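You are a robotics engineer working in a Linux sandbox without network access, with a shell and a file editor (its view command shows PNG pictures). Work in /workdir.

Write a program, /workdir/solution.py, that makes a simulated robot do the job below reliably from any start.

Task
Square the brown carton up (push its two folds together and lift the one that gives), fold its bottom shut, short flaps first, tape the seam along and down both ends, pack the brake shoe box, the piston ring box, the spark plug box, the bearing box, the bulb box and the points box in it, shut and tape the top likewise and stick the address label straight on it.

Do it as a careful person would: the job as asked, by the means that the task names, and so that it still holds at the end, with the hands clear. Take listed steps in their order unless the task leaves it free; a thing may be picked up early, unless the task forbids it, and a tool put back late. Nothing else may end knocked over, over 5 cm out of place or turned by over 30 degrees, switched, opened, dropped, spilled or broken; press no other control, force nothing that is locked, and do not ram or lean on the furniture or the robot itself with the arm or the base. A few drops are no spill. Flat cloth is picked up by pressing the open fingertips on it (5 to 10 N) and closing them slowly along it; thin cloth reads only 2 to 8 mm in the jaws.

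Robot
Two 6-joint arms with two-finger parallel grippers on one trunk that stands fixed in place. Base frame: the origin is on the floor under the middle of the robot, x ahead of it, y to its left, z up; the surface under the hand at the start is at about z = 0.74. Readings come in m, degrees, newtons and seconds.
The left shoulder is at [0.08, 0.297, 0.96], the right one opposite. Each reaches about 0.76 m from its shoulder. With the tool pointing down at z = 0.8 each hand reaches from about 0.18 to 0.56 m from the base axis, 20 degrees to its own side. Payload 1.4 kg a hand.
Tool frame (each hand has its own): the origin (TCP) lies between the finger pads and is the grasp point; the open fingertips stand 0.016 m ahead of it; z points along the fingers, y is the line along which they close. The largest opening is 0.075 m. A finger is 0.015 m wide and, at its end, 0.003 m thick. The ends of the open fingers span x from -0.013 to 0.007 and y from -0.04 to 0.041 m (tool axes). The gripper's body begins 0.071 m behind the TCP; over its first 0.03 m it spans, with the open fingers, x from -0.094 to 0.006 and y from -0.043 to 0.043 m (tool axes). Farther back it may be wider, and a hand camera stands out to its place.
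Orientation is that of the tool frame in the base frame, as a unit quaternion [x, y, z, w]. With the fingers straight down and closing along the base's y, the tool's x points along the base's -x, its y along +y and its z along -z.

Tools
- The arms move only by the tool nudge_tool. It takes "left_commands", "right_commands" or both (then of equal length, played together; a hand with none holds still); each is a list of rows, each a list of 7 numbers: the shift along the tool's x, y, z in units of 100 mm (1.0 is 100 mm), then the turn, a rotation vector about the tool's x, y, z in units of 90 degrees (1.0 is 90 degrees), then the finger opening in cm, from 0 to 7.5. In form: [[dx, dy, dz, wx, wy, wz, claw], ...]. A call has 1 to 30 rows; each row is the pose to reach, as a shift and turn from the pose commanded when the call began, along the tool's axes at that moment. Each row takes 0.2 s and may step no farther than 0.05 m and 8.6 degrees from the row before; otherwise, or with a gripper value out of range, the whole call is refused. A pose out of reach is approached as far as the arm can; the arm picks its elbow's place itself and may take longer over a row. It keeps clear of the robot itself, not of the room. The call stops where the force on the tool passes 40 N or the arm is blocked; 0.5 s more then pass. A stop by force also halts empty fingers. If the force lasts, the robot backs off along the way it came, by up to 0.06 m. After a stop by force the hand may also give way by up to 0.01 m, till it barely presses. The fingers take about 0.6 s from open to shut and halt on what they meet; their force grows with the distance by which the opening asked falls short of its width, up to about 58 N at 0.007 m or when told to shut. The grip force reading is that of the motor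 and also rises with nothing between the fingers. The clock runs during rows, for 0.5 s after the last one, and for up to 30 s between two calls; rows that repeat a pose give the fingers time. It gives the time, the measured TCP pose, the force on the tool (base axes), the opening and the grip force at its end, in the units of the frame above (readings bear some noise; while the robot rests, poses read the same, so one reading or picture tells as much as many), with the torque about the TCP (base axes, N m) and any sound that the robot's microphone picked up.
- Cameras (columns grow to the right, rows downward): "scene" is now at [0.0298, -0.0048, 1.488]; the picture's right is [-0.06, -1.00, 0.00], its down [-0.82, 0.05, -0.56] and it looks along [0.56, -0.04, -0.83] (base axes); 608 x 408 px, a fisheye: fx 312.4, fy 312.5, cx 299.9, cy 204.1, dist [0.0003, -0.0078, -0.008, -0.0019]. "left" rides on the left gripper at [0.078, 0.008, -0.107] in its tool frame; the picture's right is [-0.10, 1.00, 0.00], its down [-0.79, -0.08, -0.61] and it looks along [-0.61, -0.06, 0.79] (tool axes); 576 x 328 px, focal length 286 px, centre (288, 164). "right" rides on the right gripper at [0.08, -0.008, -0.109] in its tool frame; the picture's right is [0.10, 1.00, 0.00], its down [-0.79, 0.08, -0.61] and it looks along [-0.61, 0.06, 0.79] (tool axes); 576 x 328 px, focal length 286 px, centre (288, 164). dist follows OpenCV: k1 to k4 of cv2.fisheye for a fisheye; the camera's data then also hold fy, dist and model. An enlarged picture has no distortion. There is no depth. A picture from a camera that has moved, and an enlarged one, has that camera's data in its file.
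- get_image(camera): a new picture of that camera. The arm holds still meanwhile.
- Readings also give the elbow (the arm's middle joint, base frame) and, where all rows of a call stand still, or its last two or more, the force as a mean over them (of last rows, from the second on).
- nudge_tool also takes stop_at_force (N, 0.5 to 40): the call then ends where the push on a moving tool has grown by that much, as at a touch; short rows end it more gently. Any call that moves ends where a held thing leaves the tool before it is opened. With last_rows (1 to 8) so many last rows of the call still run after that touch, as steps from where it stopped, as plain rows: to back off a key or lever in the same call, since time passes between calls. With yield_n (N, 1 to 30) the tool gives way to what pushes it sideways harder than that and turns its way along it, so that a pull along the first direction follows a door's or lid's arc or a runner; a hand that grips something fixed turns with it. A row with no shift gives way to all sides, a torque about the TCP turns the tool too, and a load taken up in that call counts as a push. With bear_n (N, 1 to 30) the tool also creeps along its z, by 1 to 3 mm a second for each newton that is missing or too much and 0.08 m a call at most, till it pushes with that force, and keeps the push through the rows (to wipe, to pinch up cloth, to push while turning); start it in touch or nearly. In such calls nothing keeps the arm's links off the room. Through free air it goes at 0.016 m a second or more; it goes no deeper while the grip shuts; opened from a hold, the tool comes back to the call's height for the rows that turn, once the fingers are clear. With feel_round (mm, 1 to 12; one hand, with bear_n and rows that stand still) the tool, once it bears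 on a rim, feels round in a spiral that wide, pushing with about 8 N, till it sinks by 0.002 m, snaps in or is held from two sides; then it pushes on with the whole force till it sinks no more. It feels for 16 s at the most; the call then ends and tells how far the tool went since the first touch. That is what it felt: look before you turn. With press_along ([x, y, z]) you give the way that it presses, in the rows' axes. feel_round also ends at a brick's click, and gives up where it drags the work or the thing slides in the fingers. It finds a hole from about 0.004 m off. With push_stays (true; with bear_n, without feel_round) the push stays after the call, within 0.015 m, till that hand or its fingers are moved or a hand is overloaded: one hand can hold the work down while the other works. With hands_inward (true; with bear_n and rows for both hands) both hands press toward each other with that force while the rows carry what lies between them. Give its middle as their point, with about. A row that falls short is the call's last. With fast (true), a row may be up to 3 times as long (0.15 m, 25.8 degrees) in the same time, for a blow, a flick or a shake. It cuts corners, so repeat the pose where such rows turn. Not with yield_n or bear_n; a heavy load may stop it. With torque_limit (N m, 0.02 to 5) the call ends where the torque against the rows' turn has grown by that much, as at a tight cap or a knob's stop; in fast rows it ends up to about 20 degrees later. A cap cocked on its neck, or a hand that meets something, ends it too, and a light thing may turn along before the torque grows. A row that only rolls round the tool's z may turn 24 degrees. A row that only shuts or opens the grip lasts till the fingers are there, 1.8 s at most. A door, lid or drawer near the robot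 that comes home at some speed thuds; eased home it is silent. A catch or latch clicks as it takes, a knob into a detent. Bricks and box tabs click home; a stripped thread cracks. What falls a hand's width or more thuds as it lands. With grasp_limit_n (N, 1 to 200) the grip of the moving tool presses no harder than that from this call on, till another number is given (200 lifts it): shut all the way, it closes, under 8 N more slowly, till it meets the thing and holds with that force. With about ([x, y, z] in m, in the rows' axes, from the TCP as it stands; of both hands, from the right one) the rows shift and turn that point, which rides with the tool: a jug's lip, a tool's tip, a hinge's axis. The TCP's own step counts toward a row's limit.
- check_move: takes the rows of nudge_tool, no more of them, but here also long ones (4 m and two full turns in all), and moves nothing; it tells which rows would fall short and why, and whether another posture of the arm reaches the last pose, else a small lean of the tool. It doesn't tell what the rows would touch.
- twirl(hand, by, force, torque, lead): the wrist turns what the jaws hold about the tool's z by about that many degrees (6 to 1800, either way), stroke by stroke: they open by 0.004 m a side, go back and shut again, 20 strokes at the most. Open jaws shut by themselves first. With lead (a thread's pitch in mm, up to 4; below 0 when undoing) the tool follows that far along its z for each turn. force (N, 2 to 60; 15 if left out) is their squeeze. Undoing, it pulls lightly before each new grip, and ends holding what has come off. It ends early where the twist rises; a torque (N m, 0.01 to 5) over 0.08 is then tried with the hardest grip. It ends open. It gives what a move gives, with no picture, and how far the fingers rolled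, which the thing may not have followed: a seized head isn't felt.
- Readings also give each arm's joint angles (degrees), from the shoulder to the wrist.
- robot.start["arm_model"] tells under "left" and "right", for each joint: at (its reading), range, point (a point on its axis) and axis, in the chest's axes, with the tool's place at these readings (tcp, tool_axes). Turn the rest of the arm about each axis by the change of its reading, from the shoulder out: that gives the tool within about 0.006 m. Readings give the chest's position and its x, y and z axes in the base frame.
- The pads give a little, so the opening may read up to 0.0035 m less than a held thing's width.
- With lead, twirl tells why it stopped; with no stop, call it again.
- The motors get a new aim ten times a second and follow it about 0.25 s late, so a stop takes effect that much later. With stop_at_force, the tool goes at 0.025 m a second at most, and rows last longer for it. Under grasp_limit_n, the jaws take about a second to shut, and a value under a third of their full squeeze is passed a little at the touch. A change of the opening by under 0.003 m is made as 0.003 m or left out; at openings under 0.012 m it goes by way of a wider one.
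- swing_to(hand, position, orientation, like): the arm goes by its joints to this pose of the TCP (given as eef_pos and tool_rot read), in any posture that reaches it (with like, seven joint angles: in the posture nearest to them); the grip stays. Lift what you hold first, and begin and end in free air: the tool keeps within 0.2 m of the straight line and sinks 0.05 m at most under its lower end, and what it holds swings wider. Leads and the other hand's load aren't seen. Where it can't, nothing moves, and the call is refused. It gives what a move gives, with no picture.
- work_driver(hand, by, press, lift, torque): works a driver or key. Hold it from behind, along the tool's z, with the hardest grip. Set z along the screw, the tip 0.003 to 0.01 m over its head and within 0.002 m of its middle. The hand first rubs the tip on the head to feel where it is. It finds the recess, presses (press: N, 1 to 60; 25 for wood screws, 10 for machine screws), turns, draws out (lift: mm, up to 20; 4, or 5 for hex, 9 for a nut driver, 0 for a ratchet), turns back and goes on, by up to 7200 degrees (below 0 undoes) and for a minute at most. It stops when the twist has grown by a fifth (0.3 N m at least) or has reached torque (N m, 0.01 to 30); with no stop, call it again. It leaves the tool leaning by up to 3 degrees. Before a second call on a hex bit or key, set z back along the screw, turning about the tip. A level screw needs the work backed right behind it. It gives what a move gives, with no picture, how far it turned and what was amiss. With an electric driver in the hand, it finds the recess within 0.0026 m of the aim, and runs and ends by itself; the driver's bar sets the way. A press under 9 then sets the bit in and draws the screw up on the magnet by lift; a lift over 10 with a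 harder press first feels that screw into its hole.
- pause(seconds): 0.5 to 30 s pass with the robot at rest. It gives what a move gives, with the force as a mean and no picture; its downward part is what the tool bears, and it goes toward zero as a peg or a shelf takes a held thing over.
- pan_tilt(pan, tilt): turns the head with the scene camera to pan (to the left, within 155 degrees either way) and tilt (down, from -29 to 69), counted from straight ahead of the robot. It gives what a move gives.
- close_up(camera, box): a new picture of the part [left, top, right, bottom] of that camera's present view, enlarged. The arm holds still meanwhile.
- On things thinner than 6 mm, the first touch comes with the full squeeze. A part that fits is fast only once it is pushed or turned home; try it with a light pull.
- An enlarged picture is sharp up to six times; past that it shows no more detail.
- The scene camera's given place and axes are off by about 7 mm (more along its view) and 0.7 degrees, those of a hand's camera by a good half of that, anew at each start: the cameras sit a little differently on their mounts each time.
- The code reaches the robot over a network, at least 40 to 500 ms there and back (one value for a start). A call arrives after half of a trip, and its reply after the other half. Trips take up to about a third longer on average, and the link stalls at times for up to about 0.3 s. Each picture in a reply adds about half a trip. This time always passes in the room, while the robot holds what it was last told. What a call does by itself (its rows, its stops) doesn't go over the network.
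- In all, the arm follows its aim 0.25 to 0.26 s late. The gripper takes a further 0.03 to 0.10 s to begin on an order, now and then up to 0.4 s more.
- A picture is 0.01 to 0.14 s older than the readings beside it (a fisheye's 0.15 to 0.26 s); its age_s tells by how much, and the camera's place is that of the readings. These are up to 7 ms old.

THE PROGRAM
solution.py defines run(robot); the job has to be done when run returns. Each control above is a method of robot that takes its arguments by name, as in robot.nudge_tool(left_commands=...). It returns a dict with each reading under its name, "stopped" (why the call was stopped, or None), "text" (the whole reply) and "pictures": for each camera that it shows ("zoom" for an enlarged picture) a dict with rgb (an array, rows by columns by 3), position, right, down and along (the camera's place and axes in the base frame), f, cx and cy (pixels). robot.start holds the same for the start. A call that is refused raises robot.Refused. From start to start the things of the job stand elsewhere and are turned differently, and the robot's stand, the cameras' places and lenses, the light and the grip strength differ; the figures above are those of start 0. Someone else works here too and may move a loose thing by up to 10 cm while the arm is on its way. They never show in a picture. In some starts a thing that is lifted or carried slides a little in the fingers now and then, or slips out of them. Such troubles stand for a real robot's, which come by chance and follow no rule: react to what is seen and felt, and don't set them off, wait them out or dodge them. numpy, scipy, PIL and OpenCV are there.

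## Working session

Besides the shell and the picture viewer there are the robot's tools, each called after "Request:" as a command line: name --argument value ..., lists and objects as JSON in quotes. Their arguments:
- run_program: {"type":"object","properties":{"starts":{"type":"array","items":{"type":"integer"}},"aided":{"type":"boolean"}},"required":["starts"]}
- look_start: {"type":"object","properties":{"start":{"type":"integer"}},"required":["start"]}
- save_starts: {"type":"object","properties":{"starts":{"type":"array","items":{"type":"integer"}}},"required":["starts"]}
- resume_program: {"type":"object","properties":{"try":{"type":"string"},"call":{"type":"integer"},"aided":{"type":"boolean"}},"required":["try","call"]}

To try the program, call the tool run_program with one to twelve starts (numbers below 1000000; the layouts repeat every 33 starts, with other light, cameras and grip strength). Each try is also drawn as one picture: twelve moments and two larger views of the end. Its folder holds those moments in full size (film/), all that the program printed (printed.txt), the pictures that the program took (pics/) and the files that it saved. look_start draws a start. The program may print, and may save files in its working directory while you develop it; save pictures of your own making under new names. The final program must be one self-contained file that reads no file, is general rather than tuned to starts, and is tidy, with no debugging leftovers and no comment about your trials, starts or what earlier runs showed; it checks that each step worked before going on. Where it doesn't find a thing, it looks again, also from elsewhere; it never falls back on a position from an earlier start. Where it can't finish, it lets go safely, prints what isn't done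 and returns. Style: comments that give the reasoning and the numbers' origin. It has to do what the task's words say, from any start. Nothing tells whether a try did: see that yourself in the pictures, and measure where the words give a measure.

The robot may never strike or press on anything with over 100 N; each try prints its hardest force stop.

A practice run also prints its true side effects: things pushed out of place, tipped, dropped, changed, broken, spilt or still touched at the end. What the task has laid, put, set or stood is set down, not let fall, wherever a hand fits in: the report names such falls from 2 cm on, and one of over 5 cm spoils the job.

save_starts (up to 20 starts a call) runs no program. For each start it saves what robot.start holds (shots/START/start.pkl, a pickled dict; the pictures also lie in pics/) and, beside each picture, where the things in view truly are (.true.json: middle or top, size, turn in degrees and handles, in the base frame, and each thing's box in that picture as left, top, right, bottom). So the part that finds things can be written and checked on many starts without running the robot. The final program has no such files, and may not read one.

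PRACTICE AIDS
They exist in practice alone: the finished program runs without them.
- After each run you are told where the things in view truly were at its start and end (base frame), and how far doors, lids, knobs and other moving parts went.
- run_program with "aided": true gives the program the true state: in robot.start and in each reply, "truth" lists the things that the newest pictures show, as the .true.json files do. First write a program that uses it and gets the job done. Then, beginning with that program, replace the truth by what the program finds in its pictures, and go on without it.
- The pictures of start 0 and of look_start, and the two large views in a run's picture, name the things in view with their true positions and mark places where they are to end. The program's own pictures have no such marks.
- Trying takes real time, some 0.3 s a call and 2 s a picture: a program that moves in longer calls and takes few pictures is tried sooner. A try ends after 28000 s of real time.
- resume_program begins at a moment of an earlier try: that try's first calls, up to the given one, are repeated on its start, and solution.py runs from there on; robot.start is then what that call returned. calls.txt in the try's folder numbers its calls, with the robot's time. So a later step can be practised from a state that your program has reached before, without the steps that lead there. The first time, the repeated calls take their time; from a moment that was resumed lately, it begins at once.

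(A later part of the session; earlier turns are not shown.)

```bash
cd /workdir; wc -l src/*.py; cat src/h_carton.py
```

```text
   133 src/a_base.py
   399 src/b_arm.py
   127 src/c_view.py
   178 src/d_things.py
   296 src/e_eyes.py
   287 src/f_bench.py
   316 src/g_boxes.py
   467 src/h_carton.py
   252 src/i_tape.py
    98 src/j_label.py
    32 src/k_run.py
  2585 total
# ----------------------------------------------------------------------------------------- carton

def between(start, end, t):
    """A carton part of the way to the place of another."""
    return replace(start, centre=lerp(start.centre, end.centre, t),
                   yaw=start.yaw + t * (end.yaw - start.yaw))


def both(bench, goal, stages):
    """Paths for both arms, from goal(side, *stage) for each stage; side is 1 for the left."""
    return {arm: [goal(arm.side, *stage) for stage in stages] for arm in bench.arms}


def drag_flat(bench, target):
    """Slide the flat carton under the fingertips of both hands."""
    start = bench.carton

    def goal(side, t, above, force=0):
        tube = between(start, target, t)
        return Goal(tube.at(0, 0.115 * side - 0.075, TABLE + 0.009 + above),
                    tube.axes @ rot(Y, -12) @ rot(X, -20 * side) @ DOWN, 0, -force * Z)

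    bench.approach({arm: goal(arm.side, 0, 0.05) for arm in bench.arms})
    bench.rig.move(both(bench, goal, [(0, 0), (0, 0, 3.5), (0.5, 0, 3.5), (1, 0, 3.5)]), step=0.01)
    for arm in bench.arms:
        arm.correct([X, Y], gain=1)  # the hands lag under the table's friction
    bench.rig.move(both(bench, goal, [(1, 0, 3.5)] * 3 + [(1, 0), (1, 0.06)]), step=0.015)
    bench.rest()
    bench.see_carton(between(start, target, 1), start)


def fold_hands(tube, angle, inward=0, down=0, gap=0.0, depth=None):
    """Both hands on the folds of a carton that has risen so far, pushing so.

    The left fingertips stand on the table at the left fold, until the wall above them leans out.
    The open right hand hooks the right fold: the outer pad lies against it, and the inner finger
    on the top wall. Or else the outer finger reaches only to a depth below the top.
    """
    away = np.interp(angle, (110, 135), (0, 1))
    foot = Goal(tube.at(0, LONG + gap + 0.1 * away, TABLE - 0.003 + 0.055 * away),
                tube.axes @ rot(Z, 20 * away) @ rot(X, -np.interp(angle, (45, 100), (42, 58))) @ DOWN,
                0, -inward * tube.axes[:, 1])
    lean = np.interp(angle, (40, 90), (15, 25))
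    axes = tube.axes @ rot(Y, -np.interp(angle, (40, 120), (0, 18))) @ rot(X, lean) @ DOWN
    depth = WIDE * sin(lean) if depth is None else depth
    under = depth * min(sin(lean) / cos(lean), cos(angle) / sin(angle))
    outer = tube.at(0, under - gap - LONG - FOLD * cos(angle),
                    TABLE + 2 * CARD + FOLD * sin(angle) - depth)
    return foot, Goal(outer + WIDE / 2 * axes[:, 1], axes, WIDE, tube.axes @ vec(0, inward, -down))


def push_folds(bench, stages, shift=0, **options):
    """Take the hands through stages of fold_hands, shifting the carton on the way."""
    tube = bench.carton
    tubes = [replace(tube, centre=tube.centre + t * shift) for t in np.linspace(0, 1, len(stages))]
    paths = zip(*(fold_hands(tube, *stage) for tube, stage in zip(tubes, stages)))
    bench.rig.move(dict(zip(bench.arms, map(list, paths))), **options)
    bench.carton = tubes[-1]


def start_fold(bench, height, force):
    """Open the flat carton to 38 degrees; False if it does not give. It is a straight strut that
    gives only to a push on the upper layer of the right fold, 9 to 12.5 mm above the table."""
    right = bench.right

    def span():
        return norm(bench.left.tip - (right.tip - WIDE / 2 * right.axes[:, 1]))

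    push_folds(bench, [(2, 0, 0, 0.018, 0.025)], step=0.005, hold=2)  # feel for the table
    depth = 0.025 - (right.tip[2] - right.aim.tip[2]) - height
    for _ in range(6):  # the hand's height changes as it moves in, so it is trimmed there
        push_folds(bench, [(2, 0, 0, 0.008, depth)], step=0.008, hold=1)
        push_folds(bench, [(2, 3, 0, -0.003, depth)], step=0.005, hold=2)
        if right.correct([Z]) < 0.0012:
            break
    if span() < 2 * LONG + FOLD - 0.02:  # the finger has slid over the fold
        return False
    push_folds(bench, [(2, force, 0, -0.002, depth)], hold=2)
    flat = span()
    # The push keeps to the line between the folds, which rises 0.4 times as steeply as the wall.
    stages = [(angle, push, push * 0.4 * sin(angle - 2), -0.002, depth)
              for angle, push in ((12, force), (25, force - 1), (38, 10))]
    push_folds(bench, stages, step=0.006, hold=1)
    if 0.005 < flat - span() < 0.04:  # about 15 mm if it has opened, none if it has only tipped
        return True
    push_folds(bench, stages[1::-1] + [(2, 3, 0, 0, depth)], step=0.01)
    return False


def lift_fold(bench, height, force):
    """Push the two folds together and lift the right one, on until the carton leans over as far
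    as its creases go. They spring back by about 45 degrees; the longer they are held, the less."""
    rig, right, tube = bench.rig, bench.right, bench.carton
    flat = tube.rise < 8

    def pushing(*angles):
        """Never aimed above the left fold, or the light carton would tip up."""
        marks = (10, 38, 55, 90, 110, 135)
        return [(angle, np.interp(angle, marks, (9, 9, 7, 3, 1.5, 0)),
                 np.interp(angle, marks, (2, 3.5, 4.5, 6, 6.5, 7))) for angle in angles]

    outside = (2, 0, 0, 0.012, 0.002) if flat else (tube.rise, 0, 0, 0.012)
    bench.approach({arm: goal.moved(0.05 * Z)
                    for arm, goal in zip(bench.arms, fold_hands(tube, *outside))})
    push_folds(bench, [outside], step=0.012)
    if gives := not flat or start_fold(bench, height, force):
        right.trim = np.zeros(3)
        # Risen, it needs less room; so it is moved to where the right arm can follow it.
        place = np.minimum(squaring_place(bench).centre, bench.spot + vec(1, 0.07, 0))
        push_folds(bench, pushing(*np.linspace(45 if flat else tube.rise, 110, 9)),
                   place - tube.centre, step=0.008, hold=1)
        gives = norm(right.tip - right.aim.tip) < 0.07
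    if gives:
        for arm in bench.arms:  # only past upright does the push from above go the right way
            arm.correct([tube.axes[:, 1]], gain=1)
        push_folds(bench, pushing(110, 110, 110, 118, 126, 135), step=0.008)
        rig.pause(5 if tube.rise < 70 else 15)
        stages = ((135, 0), (120, 0.005), (100, 0.015), (75, 0.025), (75, 0.06))
        rig.move({right: [fold_hands(bench.carton, angle, gap=gap)[1].moved(gap * Z)
                          for angle, gap in stages]}, step=0.012)
        # Its foot slides out to the right while it leans over.
        bench.carton = replace(tube, centre=bench.carton.centre - 0.07 * Y, rise=88)
    else:
        rig.move({arm: Goal(arm.tip + 0.05 * Z, arm.aim.axes) for arm in bench.arms}, step=0.012)
    bench.rest()
    bench.see_carton(bench.carton, tube)


def square(bench):
    bench.see_carton()
    for height, force in ((0.0105, 13), (0.012, 15), (0.009, 15), (0.011, 18), (0.013, 18)):
        for _ in range(3):
            if bench.carton.rise < 14 and shifted(bench.carton, squaring_place(bench), 0.015, 6):
                drag_flat(bench, squaring_place(bench))
        if bench.carton.rise < 84:
            lift_fold(bench, height, force)
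    if bench.carton.rise < 84:
        raise Trouble("the carton is not square")


def pinches(bench, arm, start, end, wall, aside):
    """How easily, and with what tool axes, a hand can push on a wall all along the way."""
    towards, tilt, roll = grid(range(-60, 61, 15), range(35, 80, 10), range(-180, 180, 20))
    ease = np.full(len(tilt), np.inf)
    for t in (0, 0.5, 1):
        carton = between(start, end, t)
        point, normal = on_wall(carton, wall, aside)
        # The hand turns by half as much as the carton.
        axes = tilted(bearing(-normal) + towards + (0.5 - t) * (end.yaw - start.yaw) / 2, tilt, roll)
        things = bench.things(bench.carton) + carton.blocks()
        alive = ease > 0
        ease[alive] = np.minimum(ease[alive], bench.ease(arm, point + 0.007 * normal, axes[alive],
                                                         things, 0))
        if t == 0:
            first = axes
    # Fingers that point at the wall hold by their tips; their backs are slippery.
    merit = np.minimum(ease, 1.2) + 0.7 * cos(towards) * sin(tilt) - 0.0005 * abs(roll)
    return ease[merit.argmax()], first[merit.argmax()]


def on_wall(carton, wall, aside=0.0):
    """Where fingertips touch a wall, so far anticlockwise of its middle, and its outer normal."""
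    normal = carton.axes @ SIDES[wall]
    height = TABLE + SHORT if isinstance(carton, Tube) else carton.top - 0.035
    point = carton.centre + normal * ((LONG if wall % 2 else SHORT) + 0.005) + height * Z
    return point + aside * np.cross(Z, normal), normal


def plan_stroke(bench, target, aside):
    """The next part of the way to a place that both hands can follow: where the carton gets to,
    and for each side the wall to push on and the tool axes to begin with."""
    start = bench.carton
    strokes = int(abs(target.yaw - start.yaw) / 40) + 1
    walls = (LEFT_SIDE, RIGHT_SIDE) if isinstance(start, Tube) else range(4)
    best, plan = 0.3, None
    for share, wall in product(np.array([1, 0.6, 0.3]) / strokes, walls):
        if on_wall(start, wall)[1][1] > 0 and best < 0.9:
            end, sides = between(start, target, share), {1: wall, -1: (wall + 2) % 4}
            found = {arm.side: pinches(bench, arm, start, end, sides[arm.side], aside)
                     for arm in bench.arms}
            if (ease := min(found[1][0], found[-1][0])) > best:
                best, plan = ease, (end, {side: (sides[side], found[side][1]) for side in sides})
    if not plan:
        raise Trouble("the carton stands where the hands can't take it")
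    return plan


def slide_stroke(bench, target):
    """Move the carton towards a place, pinched between the fingertips of both hands."""
    rig, start = bench.rig, bench.carton
    # Packed, it takes 0.25 N m to turn, more than the fingertips' friction gives. So they then
    # push 5 cm off the walls' middles, as a couple.
    packed = 1 - len(bench.boxes()) / len(BOXES)
    couple = packed > 0.5 and abs(target.yaw - start.yaw) > 5
    aside = 0.05 * couple * np.sign(target.yaw - start.yaw)
    force = 2 if couple else 5 + 3 * packed
    end, hands = plan_stroke(bench, target, aside)

    def goal(side, t, gap, force=0):
        wall, axes = hands[side]
        point, normal = on_wall(between(start, end, t), wall, aside)
        return Goal(point + gap * normal, rot(Z, t * (end.yaw - start.yaw) / 2) @ axes, 0,
                    -force * normal)

    bench.approach({arm: goal(arm.side, 0, 0.025) for arm in bench.arms})
    rig.move(both(bench, goal, [(0, 0)] + [(t, 0, force) for t in np.linspace(0, 1, 5)]),
             step=0.008, turn=2, hold=1)
    for arm in bench.arms:  # make up for the lag in the ways in which the carton gives
        normal = on_wall(end, hands[arm.side][0])[1]
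        arm.correct([np.cross(Z, normal), Z] + [normal] * int(couple), gain=0.6)
    rig.move(both(bench, goal, [(1, 0, force)] * 3 + [(1, 0), (1, 0.03)]), step=0.012)
    bench.carton = end
    bench.rest()


def carry_by_flaps(bench, target):
    """Move the open carton by its two short flaps. The jaws set its shape as well as its place."""
    rig, start = bench.rig, bench.carton

    def pose(side, tilt, t, above, jaws=None):
        carton = between(start, target, t)
        axes = rot(Z, carton.yaw + (1 - t) * start.skew) @ rot(Y, -tilt) @ DOWN
        return Goal(carton.at(0, side * LONG, FLAP - 0.027 + above), axes, jaws)

    def ease(arm, tilt):
        poses = [pose(arm.side, tilt, *stage) for stage in product((0, 0.5, 1), (0, 0.06))]
        return min(20, *(slack(arm.inverse(p.tip, p.axes)) for p in poses)) - 0.1 * abs(tilt)

    tilts = {arm.side: max(range(-20, 60, 5), key=lambda tilt: ease(arm, tilt)) for arm in bench.arms}

    def goal(side, *stage):
        return pose(side, tilts[side], *stage)

    bench.approach({arm: goal(arm.side, 0, 0.06, 0.06) for arm in bench.arms})
    rig.move(both(bench, goal, [(0, 0)]), step=0.012)
    rig.settle(*bench.arms, within=0.002)
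    rig.grip(bench.arms, 30)
    rig.move(both(bench, goal, [(t, 0.012) for t in np.linspace(0, 1, 5)]), step=0.008, turn=2, hold=1)
    rig.settle(*bench.arms, within=0.003)
    rig.move(both(bench, goal, [(1, -0.004)]), step=0.005, hold=1)
    rig.release(bench.arms, 0.04)
    rig.move(both(bench, goal, [(1, 0.06)]), step=0.015)
    bench.carton = replace(target, skew=0)
    bench.rest()


def slide(bench, target):
    """Bring the carton to a place. Until a flap is folded in, only the friction in its creases
    keeps it square, and any push shears it; folding the flaps puts right up to 9 degrees."""
    for _ in range(8):
        carton = bench.see_carton()
        limp = isinstance(carton, Carton) and carton.inverted and carton.flaps[1::2].max() < 40
        if not shifted(carton, target, 0.016, 5) and not (limp and abs(carton.skew) > 6):
            return
        turn = wrap(target.yaw - carton.yaw, 180)
        (carry_by_flaps if limp else slide_stroke)(bench, replace(target, yaw=carton.yaw + turn))
    raise Trouble("the carton does not go to its place")


def middle(carton):
    """The point halfway between the middles of the two short walls."""
    if isinstance(carton, Tube):
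        return carton.at(0, -SHORT * cos(carton.rise), TABLE + SHORT + CARD / 2)
    return carton.at(0, 0, -WALL / 2)


def check_turned(bench, result):
    start, bench.carton = bench.carton, result
    bench.rest()
    if type(bench.see_carton(result, start)) is not type(result):
        raise Trouble("the carton has not turned over")


def tip_up(bench, result):
    """Stand the open carton on its far end. Pinched, it would fold up; so one hand takes it by the
    uppermost flap. The fingers can't get there level: they hook the flap, tip the carton on its
    far edge until the flap lies in line with them, and only then shut and lift it."""
    rig, start, dip = bench.rig, bench.see_carton(), 35
    half = vec(WALL / 2 + FLAP, 0, SHORT + CARD / 2)

    def goal(arm, swing, along, angle, lift=0.0, jaws=None):
        tipped, t = min(angle, dip), max(0, (angle - dip) / (90 - dip))
        axes = rot(Z, lerp(start.yaw, result.yaw, t)) @ rot(Y, angle)
        on_edge = middle(start) * FLAT + start.axes[:, 0] * (half @ (1 - cos(tipped), 0, sin(tipped)))
        centre = lerp(on_edge, result.centre, t) + Z * (TABLE + lift + half @ (sin(angle), 0, cos(angle)))
        hand = rot(Y, dip - tipped) @ rot(Z, -arm.side * swing) @ frame(X, arm.side * Z)
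        return Goal(centre + axes @ vec(0.03 - half[0], along, SHORT), axes @ hand, jaws)

    def ease(hold):
        path = [goal(*hold, angle, 0.02 * (angle > 0)) for angle in (0, dip, 55, 72, 90)]
        tips, axes = vec(*(pose.tip for pose in path)), vec(*(pose.axes for pose in path))
        sides = [Block(start.at(0, side * LONG, TABLE + SHORT), start.axes, half) for side in (-1, 1)]
        return min(slack(hold[0].inverse(tips, axes)).min() / 8,
                   bench.ease(hold[0], tips[:1], axes[:1], sides, 0.04)[0])

    hold = max(product(bench.arms, range(30, 61, 5), (-0.04, -0.02, 0, 0.02)), key=ease)
    arm, hooked = hold[0], goal(*hold, 0, jaws=0.04)
    bench.approach({arm: hooked.moved(0.02 * Z - 0.05 * X)})
    for _ in range(2):
        rig.move({arm: hooked}, step=0.008, hold=1)
        arm.correct()
    rig.move({arm: [goal(*hold, t * dip, jaws=lerp(0.04, 0.014, t)) for t in np.linspace(0, 1, 6)]},
             step=0.008, hold=1)
    arm.correct()
    rig.grip([arm], 30)
    rig.move({arm: [goal(*hold, angle, 0.02) for angle in np.linspace(dip, 90, 7)]},
             step=0.008, turn=3.5, hold=1)
    rig.settle(arm)
    rig.move({arm: goal(*hold, 90, 0.002)}, step=0.005, hold=1)
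    rig.release([arm], 0.03)
    rig.move({arm: goal(*hold, 90, 0.07)}, step=0.012)
    check_turned(bench, result)


def tumble(bench, result):
    """Lift the carton, once its bottom is taped, between the fingertips of both hands, turn it a
    quarter turn away from the robot and set it down. The hands turn by only 50 degrees; as they
    hold it 3 cm before its middle, its weight does the rest."""
    rig, start = bench.rig, bench.see_carton()
    heights = vec(middle(start)[2], middle(result)[2]) - TABLE

    def goal(side, t, gap, force=0, lift=0.0):
        axes = rot(Z, lerp(start.yaw, result.yaw, t))
        height = TABLE + lift + heights @ vec(cos(90 * t), sin(90 * t))  # of its lowest edge: lift
        centre = lerp(middle(start), middle(result), t) * FLAT + height * Z
        tip = centre + axes @ rot(Y, 90 * t) @ vec(-0.03, side * (LONG + gap), 0.002)
        hand = rot(Y, 50 * t - 45) @ rot(X, -48 * side) @ DOWN @ rot(Z, -20 * side)
        return Goal(tip, axes @ hand, 0, axes @ vec(0, -side * force, force / 10))

    bench.approach({arm: goal(arm.side, 0, 0.03) for arm in bench.arms})
    rig.move(both(bench, goal, [(0, 0.012)]), step=0.008)
    rig.settle(*bench.arms, within=0.002)
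    rig.move(both(bench, goal, [(0, 0.003), (0, 0.003, 4.5)]), step=0.008, hold=2)
    rig.move(both(bench, goal, [(t, 0.003, 4.5, 0.02) for t in np.linspace(0, 1, 10)]),
             step=0.008, turn=3.5, hold=1)
    for arm in bench.arms:
        arm.correct([X, Z])
    rig.move(both(bench, goal, [(1, 0.003, 4.5, -0.004)]), step=0.006, hold=2)
    rig.move(both(bench, goal, [(1, 0.003), (1, 0.045, 0, 0.01)]), step=0.012)
    check_turned(bench, result)


def stand_on_top(bench):
    """From lying to standing on the edges of its top flaps."""
    if isinstance(bench.see_carton(), Tube):
        square(bench)
        place = replace(bench.carton, centre=bench.spot + vec(0.015, 0.01, 0), yaw=0)
        if shifted(bench.carton, place, 0.14, 20) or abs(bench.carton.centre - place.centre)[0] > 0.05:
            slide(bench, place)
            square(bench)
        tip_up(bench, Carton(bench.spot, SHORT_FLAPS_YAW, inverted=True))


def lay_down(bench):
    carton = bench.see_carton()
    if isinstance(carton, Carton):
        slide(bench, replace(carton, centre=bench.spot + 0.02 * X, yaw=0))
        tumble(bench, Tube(bench.spot + 0.02 * X, 0, 90, taped=True))


def stand_upright(bench):
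    if isinstance(bench.see_carton(), Tube):
        tumble(bench, packing_place(bench))


# ------------------------------------------------------------------------------------------ flaps

# Each hand has to come at its flap from outside; these yaws of the carton leave both the reach.
SHORT_FLAPS_YAW, LONG_FLAPS_YAW = 10, 66


def on_flap(carton, side, angle, radius, axes, force=0):
    """Shut fingers on the outer face of a flap, that far from its hinge, pressing on it."""
    hinge, flap = carton.flap(side, angle)
    return Goal(hinge + flap @ vec(CARD, 0, radius), axes, 0, -force * flap[:, 0])


def fold_short_flaps(bench):
    """Both at once, so that the pushes cancel. Held at 154 degrees, they spring back to level."""
    slide(bench, replace(bench.carton, centre=bench.spot, yaw=SHORT_FLAPS_YAW))
    rig, carton = bench.rig, bench.carton

    def goal(side, angle, force=0, opened=True, away=0):
        # If the fingers slid along the flaps, the carton would fold up between them. So the jaws
        # straddle the flap's edge at first, and the outer finger pushes with its rubber pad. Once
        # the edge is below them they shut, come upright and dip between the long flaps.
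        jaws = np.interp(angle, (30, 60, 88, 108), (0.04, 0.032, 0.032, 0)) * opened
        lean = np.interp(angle, (0, 60, 100, 150), (45, 36, 20, 2))
        tilt = np.interp(angle, (0, 100), (10, 8) if side > 0 else (20, 14))
        axes = carton.axes @ rot(Y, -tilt) @ rot(X, -side * lean) @ DOWN
        pose = on_flap(carton, LEFT_SIDE if side > 0 else RIGHT_SIDE, angle, 0.058, axes, force)
        return pose.moved(carton.axes @ vec(-0.018, 0.06 * side * away, 0.04 * away)
                          - side * jaws / 2 * axes[:, 1], jaws=jaws)

    bench.approach({arm: goal(arm.side, -25).moved(0.03 * Z) for arm in bench.arms})
    rig.move(both(bench, goal, [(-12,)]), step=0.012)
    rig.settle(*bench.arms, within=0.003)
    rig.move(both(bench, goal, [(-5,)] + [(a, 5) for a in np.linspace(5, 154, 10)]), step=0.008)
    if max(arm.opening for arm in bench.arms) > 0.003:
        raise Trouble("a short flap is caught in the jaws")
    rig.pause(4)
    rig.move(both(bench, goal, [(a, 0, False) for a in np.linspace(150, 45, 6)] + [(45, 0, False, 1)]))
    bench.rest()
    if not bench.eyes.short_flaps_down(bench.see_carton(replace(carton, flaps=vec(0, 90, 0, 90)))):
        bench.carton = replace(bench.carton, flaps=np.zeros(4))
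        raise Trouble("a short flap has not stayed down")


def break_long_flaps(bench):
    """Start the stiff creases of the long flaps with open jaws: one finger bears on the wall at
    the hinge while the other levers the flap over. The two hands push against each other."""
    rig, carton = bench.rig, bench.carton

    def goal(side, angle, out, above, force=0):
        normal = carton.axes[:, 0] * side
        across = Z * cos(angle) - normal * sin(angle)  # from the lower finger to the upper one
        pointing = -Z * sin(angle) - normal * cos(angle)
        # The hands come in askew, and the left one upside down, to stay within their joints.
        swing, roll = (34, -5) if side > 0 else (15, 1)
        across = rot(pointing, roll) @ across
        lower = carton.at(side * (SHORT + 0.003 + out), 0, above)
        return Goal(lower + 0.039 * across, frame(rot(across, swing) @ pointing, -side * across),
                    WIDE, -force * normal)

    bench.approach({arm: goal(arm.side, 38, 0.075, 0) for arm in bench.arms})
    for stage in ((38, 0.052, -0.004), (38, 0.04, -0.004, 4), (38, 0.02, -0.004, 7),
                  (38, 0, -0.004, 10), (52, 0, -0.015, 7), (62, 0, -0.015, 6)):
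        rig.move(both(bench, goal, [stage]), step=0.008, turn=3)
        for arm in bench.arms:
            arm.correct([Z])
    rig.pause(2.5)
    rig.move(both(bench, goal, [(52, 0, -0.015), (40, 0.01, 0), (38, 0.075, 0.02)]), step=0.015, turn=4)
    bench.carton = replace(carton, flaps=vec(35, 90, 35, 90))


def press_long_flaps(bench):
    """Press both long flaps level for a while; they then rest about half shut."""
    rig, carton = bench.rig, bench.carton

    def goal(side, angle, force=0, away=0):
        first, last = ((-76, 52, -117), (-75, 49, -92)) if side > 0 else ((83, 44, 124), (86, 47, 86))
        axes = rot(Z, carton.yaw - LONG_FLAPS_YAW) @ tilted(*lerp(first, last, angle / 90))
        pose = on_flap(carton, FAR_SIDE if side > 0 else NEAR_SIDE, angle, 0.05, axes, force)
        return pose.moved(away * (side * carton.axes[:, 0] + 0.4 * Z))

    bench.approach({arm: goal(arm.side, 15, 0, 0.03) for arm in bench.arms})
    rig.move(both(bench, goal, [(a, np.interp(a, (20, 50, 90), (0, 4, 7)))
                                for a in np.linspace(20, 90, 7)]), step=0.012)
    rig.pause(3.5)
    rig.move(both(bench, goal, [(80,), (60,), (40,), (40, 0, 0.07)]))
    bench.carton = replace(carton, flaps=vec(45, 90, 45, 90))


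def fold_long_flaps(bench):
    slide(bench, replace(bench.carton, centre=bench.spot, yaw=LONG_FLAPS_YAW))
    if bench.carton.flaps[::2].min() < 22:
        break_long_flaps(bench)
        bench.rest()
        if bench.see_carton().flaps[::2].min() < 15:
            raise Trouble("a long flap has not given way")
    press_long_flaps(bench)
    bench.rest()
    # The open hand that is to hold them down spans flaps that are shut by 32 degrees or more.
    if bench.see_carton().flaps[::2].min() < 35:
        raise Trouble("a long flap has sprung back")
```

```bash
cd /workdir; cat src/a_base.py src/b_arm.py
```

```text
"""Set up a flat carton, tape its bottom, pack six boxes, tape its top and label it.

The head camera finds every thing by fitting a model of it to an enlarged picture. Every step is
looked at afterwards and done again if it did not take. The arms are soft, so a force is applied
by aiming past the contact by what the joints give under that force.
Units: metres, degrees, newtons. Positions are in the base frame unless a comment says otherwise.
"""
from contextlib import suppress
from dataclasses import dataclass, field, replace
from functools import lru_cache
from itertools import product

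import cv2
import numpy as np
from scipy.ndimage import binary_closing, binary_fill_holes
from scipy.optimize import least_squares
from scipy.spatial.distance import cdist
from scipy.spatial.transform import Rotation

# --------------------------------------------------------------------------------------- geometry

X, Y, Z = np.eye(3)
FLAT = np.array([1.0, 1.0, 0.0])  # multiplying by this drops the height
DOWN = np.diag([-1.0, 1.0, -1.0])  # tool pointing down, jaws closing along y, camera at the back
TABLE = 0.74


class Trouble(Exception):
    """A step went wrong in a way that calls for a new look and another attempt."""


def vec(*parts):
    return np.array(parts, float)


def norm(v):
    return np.linalg.norm(v, axis=-1)


def unit(v):
    return v / np.linalg.norm(v, axis=-1, keepdims=True)


def lerp(a, b, t):
    return np.asarray(a, float) * (1 - t) + np.asarray(b, float) * t


def cos(deg):
    return np.cos(np.radians(deg))


def sin(deg):
    return np.sin(np.radians(deg))


def heading(deg):
    return vec(cos(deg), sin(deg), 0)


def bearing(v):
    return np.degrees(np.arctan2(v[..., 1], v[..., 0]))


def wrap(deg, period=360):
    return (deg + period / 2) % period - period / 2


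def rot(axis, deg):
    """Rotation matrix about an axis; an array of angles gives a stack of them."""
    x, y, z = unit(axis)
    k = np.array([[0, -z, y], [z, 0, -x], [-y, x, 0]])
    a = np.radians(np.asarray(deg, float))[..., None, None]
    return np.eye(3) + np.sin(a) * k + (1 - np.cos(a)) * (k @ k)


def turn_between(a, b):
    """Rotation vector in degrees, in the axes of a, that turns a into b."""
    return Rotation.from_matrix(a.T @ b).as_rotvec(degrees=True)


def turned(rotvec):
    return Rotation.from_rotvec(rotvec, degrees=True).as_matrix()


def frame(z, y):
    """Axes with the given z, and y as near to the given one as it can be."""
    z = unit(z)
    x = unit(np.cross(y, z))
    return np.column_stack([x, np.cross(z, x), z])


def tilted(towards, tilt, roll):
    """Tool axes: tilted from straight down towards a bearing, then rolled about the fingers."""
    return rot(Z, towards) @ rot(Y, -tilt) @ DOWN @ rot(Z, roll)


@dataclass
class Block:
    """A cuboid. Spheres, here and below, are arrays whose last axis is x, y, z, radius."""

    centre: np.ndarray
    axes: np.ndarray
    half: np.ndarray

    def gap(self, spheres):
        d = np.abs((spheres[..., :3] - self.centre) @ self.axes) - self.half
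        return norm(np.maximum(d, 0)) + np.minimum(d.max(-1), 0) - spheres[..., 3]

    def corners(self):
        return self.centre + grid(*[(-1, 1)] * 3).T * self.half @ self.axes.T

    def blocks(self):
        return [self]

    def parts(self):
        return [self.corners()]

    def points(self, counts=(5, 3, 2)):
        """A lattice of points that fills it, as spheres without a radius."""
        lattice = grid(*(np.linspace(-1, 1, n) for n in counts)).T
        return np.c_[self.centre + lattice * self.half @ self.axes.T, np.zeros(len(lattice))]


def placed(spheres, origin, axes):
    """Spheres given in a frame, in the frame around it."""
    return np.c_[origin + spheres[:, :3] @ axes.T, spheres[:, 3]]


def grid(*values):
    """All combinations of the given values: one array for each argument."""
    return np.array(list(product(*values)), float).T


# ------------------------------------------------------------------------------------------- arms

# Joint ranges and link lengths are those of robot.start["arm_model"], less 2 degrees at each stop.
# The elbow (third joint) is straight at 13.8 degrees; bent to 24, it costs only 2 mm of reach.
JOINT_LOW = vec(-146, -86, 24, -86, 4, -116)
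JOINT_HIGH = vec(171, 116, 173, 86, 176, 116)
UPPER_ARM, FOREARM, FOREARM_KINK, WRIST_LINK = 0.264, 0.25224, 13.761, 0.074
TIP_AHEAD = 0.016  # the fingertips stand this far ahead of the TCP
TIP_TO_WRIST = vec(-0.044, 0, -0.1823)  # in tool axes
STIFFNESS = vec(80, 80, 80, 10, 10, 10)  # N m per radian: how the joints give under a steady push
WIDE, FULL_GRIP = 0.075, 200  # the largest opening; the grasp limit that stands for none
TOOL_DOWN = vec(0, 25, 105, 50, 90, 0)  # a posture in the middle of the work
STAND = Block(np.zeros(3), np.eye(3), vec(0.182, 0.45, 0.862))  # check_move keeps the hands out
ARMS_APART = 0.06  # the robot stops a hand that comes within about 0.03 of the other arm's links


def slack(q):
    """Degrees left to the nearest joint stop; negative if a posture can't be taken."""
    return np.minimum(q - JOINT_LOW, JOINT_HIGH - q).min(-1)


@lru_cache
def hand_spheres(opening, camera_side):
    """The gripper in tool axes about the fingertips: wedge fingers, body, wrist, camera stalk."""
    spheres = []
    for z, back, thick in ((0, -0.006, 0.003), (-0.012, -0.015, 0.004), (-0.024, -0.025, 0.006),
                           (-0.036, -0.035, 0.01), (-0.049, -0.048, 0.014), (-0.061, -0.07, 0.019),
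                           (-0.072, -0.094, 0.023)):
        spheres += [(x, side * (opening / 2 + thick), z, 0)
                    for x in np.linspace(back, 0.006, 3) for side in (-1, 1)]
    for x, side in product((-0.094, -0.044, 0.006), (-1, 0, 1)):
        spheres += [(x, side * max(0.043, opening / 2 + 0.026), -0.082, 0),
                    (x, side * 0.043, -0.111, 0)]
    spheres += [(-0.044, 0, z, 0.03) for z in (-0.096, -0.126, -0.151)]
    spheres += [(0.086, 0.008 * camera_side, -0.138, 0.0135),
                (0.05, 0, -0.14, 0.007), (0.02, 0, -0.14, 0.007)]
    return np.array(spheres)


@dataclass
class Goal:
    """Where the fingertips are wanted, the opening (None keeps it), and the force to exert."""

    tip: np.ndarray
    axes: np.ndarray
    jaws: float = None
    push: np.ndarray = field(default_factory=lambda: np.zeros(3))

    def moved(self, by, **changes):
        return replace(self, tip=self.tip + by, **changes)


@dataclass
class Load:
    """What a hand holds, in tool axes about the fingertips."""

    name: str
    thing: object
    source: object = None  # the thing as it lay before, in the base frame
    width: float = 0.0  # between the jaws
    weight: float = 0.0
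    contact: np.ndarray = field(default_factory=lambda: np.zeros(3))  # where a push acts


class Arm:
    """Kinematics and state of one arm. Poses are those of the point between the fingertips."""

    def __init__(self, name):
        self.name = name
        self.side = 1 if name == "left" else -1
        self.base = vec(0.06, 0.3 * self.side, 0.96)
        self.flange = np.array([[1, 0, 0], [0, 0, -self.side], [0, self.side, 0]], float)
        self.trim = np.zeros(3)  # added to every aim, against friction and sag
        self.offsets, self.shift = np.zeros(6), np.zeros(3)  # true minus read: joints, base
        self.load = None
        self.tip = self.axes = self.joints = self.opening = None  # readings
        self.aim = self.sent = None  # the goal last asked for, and the pose sent for it

    def calibrate(self, offsets, shift):
        """Take joint offsets into account. The readings are nearly right with the tool pointing
        down, so the base is shifted to make up for the offsets there, and then by shift more."""
        self.offsets, self.shift = offsets, np.zeros(3)
        self.shift = shift + self.chain(TOOL_DOWN, raw=True)[0] - self.chain(TOOL_DOWN)[0]

    def read(self, reply):
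        axes = Rotation.from_quat(reply[self.name + "_tool_rot"]).as_matrix()
        tip = reply[self.name + "_eef_pos"] + axes[:, 2] * TIP_AHEAD
        self.joints = self.inverse(tip + self.shift, axes) + self.offsets
        self.tip, self.axes = self.chain(self.joints)[:2]
        self.opening = reply[self.name + "_opening"]

    def resync(self):
        """After a stop of either arm the robot takes the measured pose for the commanded one."""
        jaws = self.aim.jaws if self.aim else self.opening
        self.aim = Goal(self.tip, self.axes, jaws)
        self.sent = Goal(*self.chain(self.joints, raw=True)[:2], jaws)
        self.trim = np.zeros(3)

    def with_jaws(self, goal):
        return replace(goal, jaws=self.aim.jaws) if goal.jaws is None else goal

    def chain(self, q, raw=False):
        """For joint readings (one set or a stack): tip, tool axes, joint points and joint axes.
        With raw, as the robot itself reckons them."""
        base = self.base if raw else self.base + self.shift
        q = np.moveaxis(q if raw else q + self.offsets, -1, 0)
        swivel = rot(Z, -self.side * q[0])
        up, across = swivel[..., 2], swivel[..., 1]
        upper, fore, link = (swivel @ rot(Y, a) for a in
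                             (q[1], q[1] + q[2] - FOREARM_KINK, q[1] + q[2] + q[3]))
        shoulder = base + 0.02 * swivel[..., 0]
        elbow = shoulder + UPPER_ARM * upper[..., 2]
        cuff = elbow + FOREARM * fore[..., 2]
        wrist = cuff + WRIST_LINK * link[..., 2]
        axes = link @ rot(X, -self.side * q[4]) @ self.flange @ rot(Z, -self.side * q[5])
        points = [base + 0 * wrist, shoulder, elbow, cuff, wrist, wrist]
        hinges = [-self.side * up, across, across, across, -self.side * link[..., 0],
                  -self.side * axes[..., 2]]
        return wrist - axes @ TIP_TO_WRIST, axes, np.stack(points, -2), np.stack(hinges, -2)

    def inverse(self, tip, axes):
        """Joint readings for a pose or a stack. Out of reach, the elbow comes out below its range."""
        reach = tip + axes @ TIP_TO_WRIST - self.base - self.shift
        swivel = bearing(reach)
        local = rot(Z, -swivel) @ axes
        pitch = np.degrees(np.arctan2(local[..., 0, 2], local[..., 2, 2]))
        out = norm(reach[..., :2]) - 0.02 - WRIST_LINK * sin(pitch)
        up = reach[..., 2] - WRIST_LINK * cos(pitch)
        bend = (out**2 + up**2 - UPPER_ARM**2 - FOREARM**2) / (2 * UPPER_ARM * FOREARM)
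        elbow = np.degrees(np.arccos(np.clip(bend, -1, 1)))
        lift = np.degrees(np.arctan2(out, up)
                          - np.arctan2(FOREARM * sin(elbow), UPPER_ARM + FOREARM * cos(elbow)))
        elbow = elbow + FOREARM_KINK - 170 * np.maximum(0, bend - 1)
        wrist = np.degrees(np.arccos(np.clip(-self.side * local[..., 1, 2], -1, 1)))
        roll = bearing((rot(Y, -pitch) @ local)[..., 0, :])
        return np.stack([-self.side * swivel, lift, elbow, wrap(pitch - lift - elbow), wrist,
                         self.side * roll], -1) - self.offsets

    def solve(self, tip, axes):
        """Joint angles within range. If need be the tool leans, so that the tip stays on target."""
        q = self.inverse(tip, axes)
        start = np.clip(q, JOINT_LOW, JOINT_HIGH)
        if np.array_equal(q, start):
            return q

        def miss(joints):
            there, held, _, _ = self.chain(joints)
            return np.r_[(there - tip) * 1e4, turn_between(axes, held)]  # 1 mm counts as 10 degrees

        return least_squares(miss, start, bounds=(JOINT_LOW - 1e-6, JOINT_HIGH + 1e-6), xtol=1e-4).x

    def command(self, goal):
        """The pose to send, so that the soft joints end up at the goal and exert its push."""
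        q = self.solve(goal.tip + self.trim, goal.axes)
        tip, axes, points, hinges = self.chain(q)
        forces = [(tip, goal.push)]
        if self.load:
            forces = [(tip + axes @ self.load.contact, goal.push),
                      (tip + axes @ self.load.thing.centre, Z * self.load.weight)]
        torque = sum((hinges * np.cross(at - points, force)).sum(1) for at, force in forces)
        q = np.clip(q + np.degrees(torque / STIFFNESS), JOINT_LOW, JOINT_HIGH)
        return Goal(*self.chain(q, raw=True)[:2], goal.jaws)

    def spheres(self, q, opening=None):
        """The hand, its load and then, as the last 14, the links, for one or more postures."""
        tip, axes, points, hinges = self.chain(q)
        hand = hand_spheres(self.aim.jaws if opening is None else opening, self.side)
        if self.load:
            hand = np.vstack([hand, self.load.thing.points()])
        _, shoulder, elbow, cuff, wrist, _ = np.moveaxis(points, -2, 0)
        bend = elbow + 0.06 * np.cross(unit(cuff - elbow), hinges[..., 2, :])  # the forearm's kink
        links = [wrist, wrist + hinges[..., 4, :] * self.side * 0.05, cuff, elbow]
        links += [lerp(a, b, t) for a, b in ((cuff, bend), (elbow, shoulder))
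                  for t in (0.2, 0.4, 0.6, 0.8, 1)]
        centres = np.concatenate([tip[..., None, :] + hand[:, :3] @ np.swapaxes(axes, -1, -2),
                                  np.stack(links, -2)], -2)
        radii = np.r_[hand[:, 3], 0.035, 0.035, [0.046] * 7, [0.05] * 5]
        return np.concatenate([centres, centres[..., :1] * 0 + radii[:, None]], -1)

    def contact(self, pose=None):
        """The working point (the fingertips, or that of a held tool) in a pose or as read."""
        pose = pose or self
        return pose.tip + pose.axes @ self.load.contact if self.load else pose.tip

    def holding(self, place):
        """The goal that brings what is held to a place."""
        axes = place.axes @ self.load.thing.axes.T
        return Goal(place.centre - axes @ self.load.thing.centre, axes, 0)

    def holds(self):
        """The pads give, so the opening reads up to 3.5 mm less than the width."""
        return -0.007 < self.opening - self.load.width < 0.004

    def correct(self, along=np.eye(3), gain=0.7):
        """Trim away the present position error along those directions in which nothing touches."""
        error = self.contact(self.aim) - self.contact()
        for direction in along:
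            self.trim = self.trim + gain * direction * np.clip(error @ direction, -0.012, 0.012)
        self.trim = np.clip(self.trim, -0.02, 0.02)
        return max(abs(error @ direction) for direction in along)


class Rig:
    """Both arms: straight moves in contact, and planned moves through free air."""

    def __init__(self, robot):
        self.robot = robot
        self.left, self.right = self.arms = Arm("left"), Arm("right")
        self.heard = []
        self.adrift = False
        self.random = np.random.default_rng(0)
        self.read(robot.start)
        for arm in self.arms:
            arm.resync()

    def read(self, reply):
        if "left_eef_pos" in reply:
            for arm in self.arms:
                arm.read(reply)
        for line in reply["text"].splitlines():
            if line.startswith("heard:"):
                self.heard += line[6:].replace(",", " ").split()
        return reply

    def pause(self, seconds):
        self.read(self.robot.pause(seconds=seconds))

    def anchor(self, arm):
        """Rows are relative, and a stop leaves their origin some mm in doubt. This move is not."""
        pose = arm.sent
        self.read(self.robot.swing_to(
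            hand=arm.name, position=(pose.tip - TIP_AHEAD * pose.axes[:, 2]).tolist(),
            orientation=Rotation.from_matrix(pose.axes).as_quat().tolist()))

    def send(self, poses, **options):
        """Play lists of poses {arm: [Goal]} together, split into the rows and calls allowed."""
        rows = {arm: [arm.sent] for arm in poses}
        for k in range(len(next(iter(poses.values())))):
            legs = {arm: (rows[arm][-1], poses[arm][k]) for arm in poses}
            count = max(steps(*leg, 0.035, 7.5) for leg in legs.values())
            for arm, leg in legs.items():
                rows[arm] += [blend(*leg, (i + 1) / count) for i in range(count)]
        for first in range(1, len(next(iter(rows.values()))), 30):
            commands = {arm.name + "_commands": [row(arm.sent, p) for p in path[first:first + 30]]
                        for arm, path in rows.items()}
            reply = self.read(self.robot.nudge_tool(**commands, **options))
            for arm, path in rows.items():
                arm.sent = path[first:first + 30][-1]
            if reply["stopped"] or "out of reach" in reply["text"]:
                for arm in self.arms:
                    arm.resync()
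                self.adrift = True
                raise Trouble(reply["stopped"] or "a pose was out of reach")

    def move(self, paths, step=0.02, turn=6, hold=0, **options):
        """Straight lines through {arm: goal or list of goals}; step and turn are per 0.2 s row."""
        paths = {arm: path if isinstance(path, list) else [path] for arm, path in paths.items()}
        poses = {arm: [] for arm in paths}
        for goals in zip(*paths.values()):
            goals = [arm.with_jaws(goal) for arm, goal in zip(paths, goals)]
            count = max(steps(arm.aim, goal, step, turn) for arm, goal in zip(paths, goals))
            for arm, goal in zip(paths, goals):
                poses[arm] += [arm.command(blend(arm.aim, goal, (i + 1) / count))
                               for i in range(count)]
                arm.aim = goal
        self.send({arm: path + path[-1:] * hold for arm, path in poses.items()}, **options)

    def settle(self, *arms, within=0.0015):
        """Trim the arms onto their aims; they have to be in free air."""
        for _ in range(4):
            if max(arm.correct() for arm in arms) < within:
                break
            self.move({arm: arm.aim for arm in arms}, hold=1)

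    def grip(self, arms, force):
        """A row lasts until the fingers are there only if it changes nothing else."""
        self.move({arm: [arm.aim, replace(arm.aim, jaws=0)] for arm in arms}, hold=3,
                  grasp_limit_n=force)

    def release(self, arms, opening):
        self.move({arm: replace(arm.aim, jaws=opening) for arm in arms}, hold=4,
                  grasp_limit_n=FULL_GRIP)

    def other(self, arm):
        return self.right if arm is self.left else self.left

    def clearance(self, arm, q, things, opening=None):
        return self.gaps(arm, q, things, opening).min(0)

    def gaps(self, arm, q, things, opening):
        """The arm's distances to the table, each of the things, its stand and the other arm."""
        body = arm.spheres(q, opening)
        hand = body[..., :-14, :]
        gaps = [body[..., 2] - body[..., 3] - TABLE] + [thing.gap(body) for thing in things]
        gaps.append(STAND.gap(hand[..., :len(hand_spheres(0, arm.side)), :]))
        gaps.append(norm(hand[..., :2]) - hand[..., 3] - 0.09)  # the head's mast
        gaps.append(norm(hand[..., :2] - arm.base[:2]) - hand[..., 3] - 0.075)  # own shoulder
        gaps.append(apart(body, self.other(arm).spheres(self.other(arm).joints)[::2]))
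        return np.array([gap.min(-1) for gap in gaps])

    def route(self, arm, start, end, things, opening):
        """Postures from start to end that keep 2 cm off everything and 6 cm off the other arm, or
        less near the two ends."""
        ends = np.array([start, end])
        tips, gaps = arm.chain(ends)[0], self.gaps(arm, ends, things, opening)
        margins = np.r_[[0.02] * (len(gaps) - 1), ARMS_APART][:, None]

        def free(*corners):
            q = np.vstack([np.linspace(a, b, int(abs(b - a).max() / 2.5) + 2)
                           for a, b in zip(corners, corners[1:])])
            needed = (gaps[:, None] - 0.003 + 0.2 * cdist(arm.chain(q)[0], tips)).min(-1)
            return (self.gaps(arm, q, things, opening) >= np.minimum(needed, margins)).all()

        if free(start, end):
            return [start, end]
        # Grow a random tree from either end, each node kept as the path that leads to it.
        trees = [[[start]], [[end]]]
        for k in range(2000):
            own, other = trees[k % 2], trees[1 - k % 2]
            path = own[self.random.integers(len(own))]
            q = np.clip(path[-1] + self.random.normal(0, 1, 6) * vec(9, 9, 9, 12, 12, 15),
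                        JOINT_LOW, JOINT_HIGH)
            if free(path[-1], q):
                own.append(path + [q])
                nearest = min(other, key=lambda p: norm(p[-1] - q))
                if free(q, nearest[-1]):
                    return tightened((own[-1] + nearest[::-1])[::-1 if k % 2 else 1], free)
        raise Trouble(f"no free way for the {arm.name} arm")

    def way(self, arm, goal, things):
        """One posture a row on the way to a goal, no part of the hand faster than 0.14 m/s."""
        start, end = arm.solve(arm.aim.tip, arm.aim.axes), arm.solve(goal.tip, goal.axes)
        route = self.route(arm, start, end, things, max(goal.jaws, arm.aim.jaws))
        postures = []
        for a, b in zip(route, route[1:]):
            swept = norm(np.diff(arm.spheres(np.linspace(a, b, 5))[..., :3], axis=0)).sum(0).max()
            count = int(max(swept / 0.028, abs(b - a).max() / 7)) + 1
            postures += list(np.linspace(a, b, count + 1)[1:])
        return postures

    def travel(self, goals, things):
        """Go to {arm: goal} through free air; both at once unless they would come near each other."""
        goals = {arm: arm.with_jaws(goal) for arm, goal in goals.items()}
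        ways = {arm: self.way(arm, goal, things) for arm, goal in goals.items()}
        count = max(map(len, ways.values())) + 1
        ways = {arm: way + way[-1:] * (count - len(way)) for arm, way in ways.items()}
        if len(ways) == 2:
            bodies = zip(*(arm.spheres(np.array(way)) for arm, way in ways.items()))
            gaps = [apart(a, b).min() for a, b in bodies]
            if min(gaps) < min(ARMS_APART, gaps[0], gaps[-1]) - 0.003:
                for arm, goal in goals.items():
                    self.travel({arm: goal}, things)
                return
        for arm, goal in goals.items():
            arm.aim, arm.trim = goal, np.zeros(3)
        self.send({arm: [arm.command(Goal(*arm.chain(q)[:2], arm.aim.jaws)) for q in way]
                   for arm, way in ways.items()})


def tightened(path, free):
    """A path with its needless corners left out, and the others drawn in, joint by joint."""
    for share in (1, 0.5, 0.25):
        for k in range(len(path) - 2, 0, -1):
            before, after = path[k - 1], path[k + 1]
            if free(before, after):
                del path[k]
                continue
            for joint in np.eye(6):
                nearer = lerp(path[k], (before + after) / 2, share * joint)
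                if free(before, nearer, after):
                    path[k] = nearer
    return path


def apart(spheres, others):
    """Distances between two arms, less 0.012 for the parts that the spheres leave out."""
    distances = cdist(spheres[..., :3].reshape(-1, 3), others[:, :3]) - others[:, 3]
    return distances.min(1).reshape(spheres.shape[:-1]) - spheres[..., 3] - 0.012


def steps(a, b, step, turn):
    """How many rows it takes from one goal to the next; a force builds up by 3 N a row."""
    return int(max(norm(b.tip - a.tip) / step, norm(turn_between(a.axes, b.axes)) / turn,
                   norm(b.push - a.push) / 3) - 1e-6) + 1


def blend(a, b, t):
    return Goal(lerp(a.tip, b.tip, t), a.axes @ turned(turn_between(a.axes, b.axes) * t), b.jaws,
                lerp(a.push, b.push, t))


def row(origin, pose):
    """A pose as a row of nudge_tool: the TCP's shift in 0.1 m, the turn in 90 degrees, cm."""
    shift = pose.tip - origin.tip - (pose.axes[:, 2] - origin.axes[:, 2]) * TIP_AHEAD
    return [*(shift @ origin.axes * 10).tolist(),
            *(turn_between(origin.axes, pose.axes) / 90).tolist(),
            float(np.clip(pose.jaws, 0, WIDE) * 100)]
```

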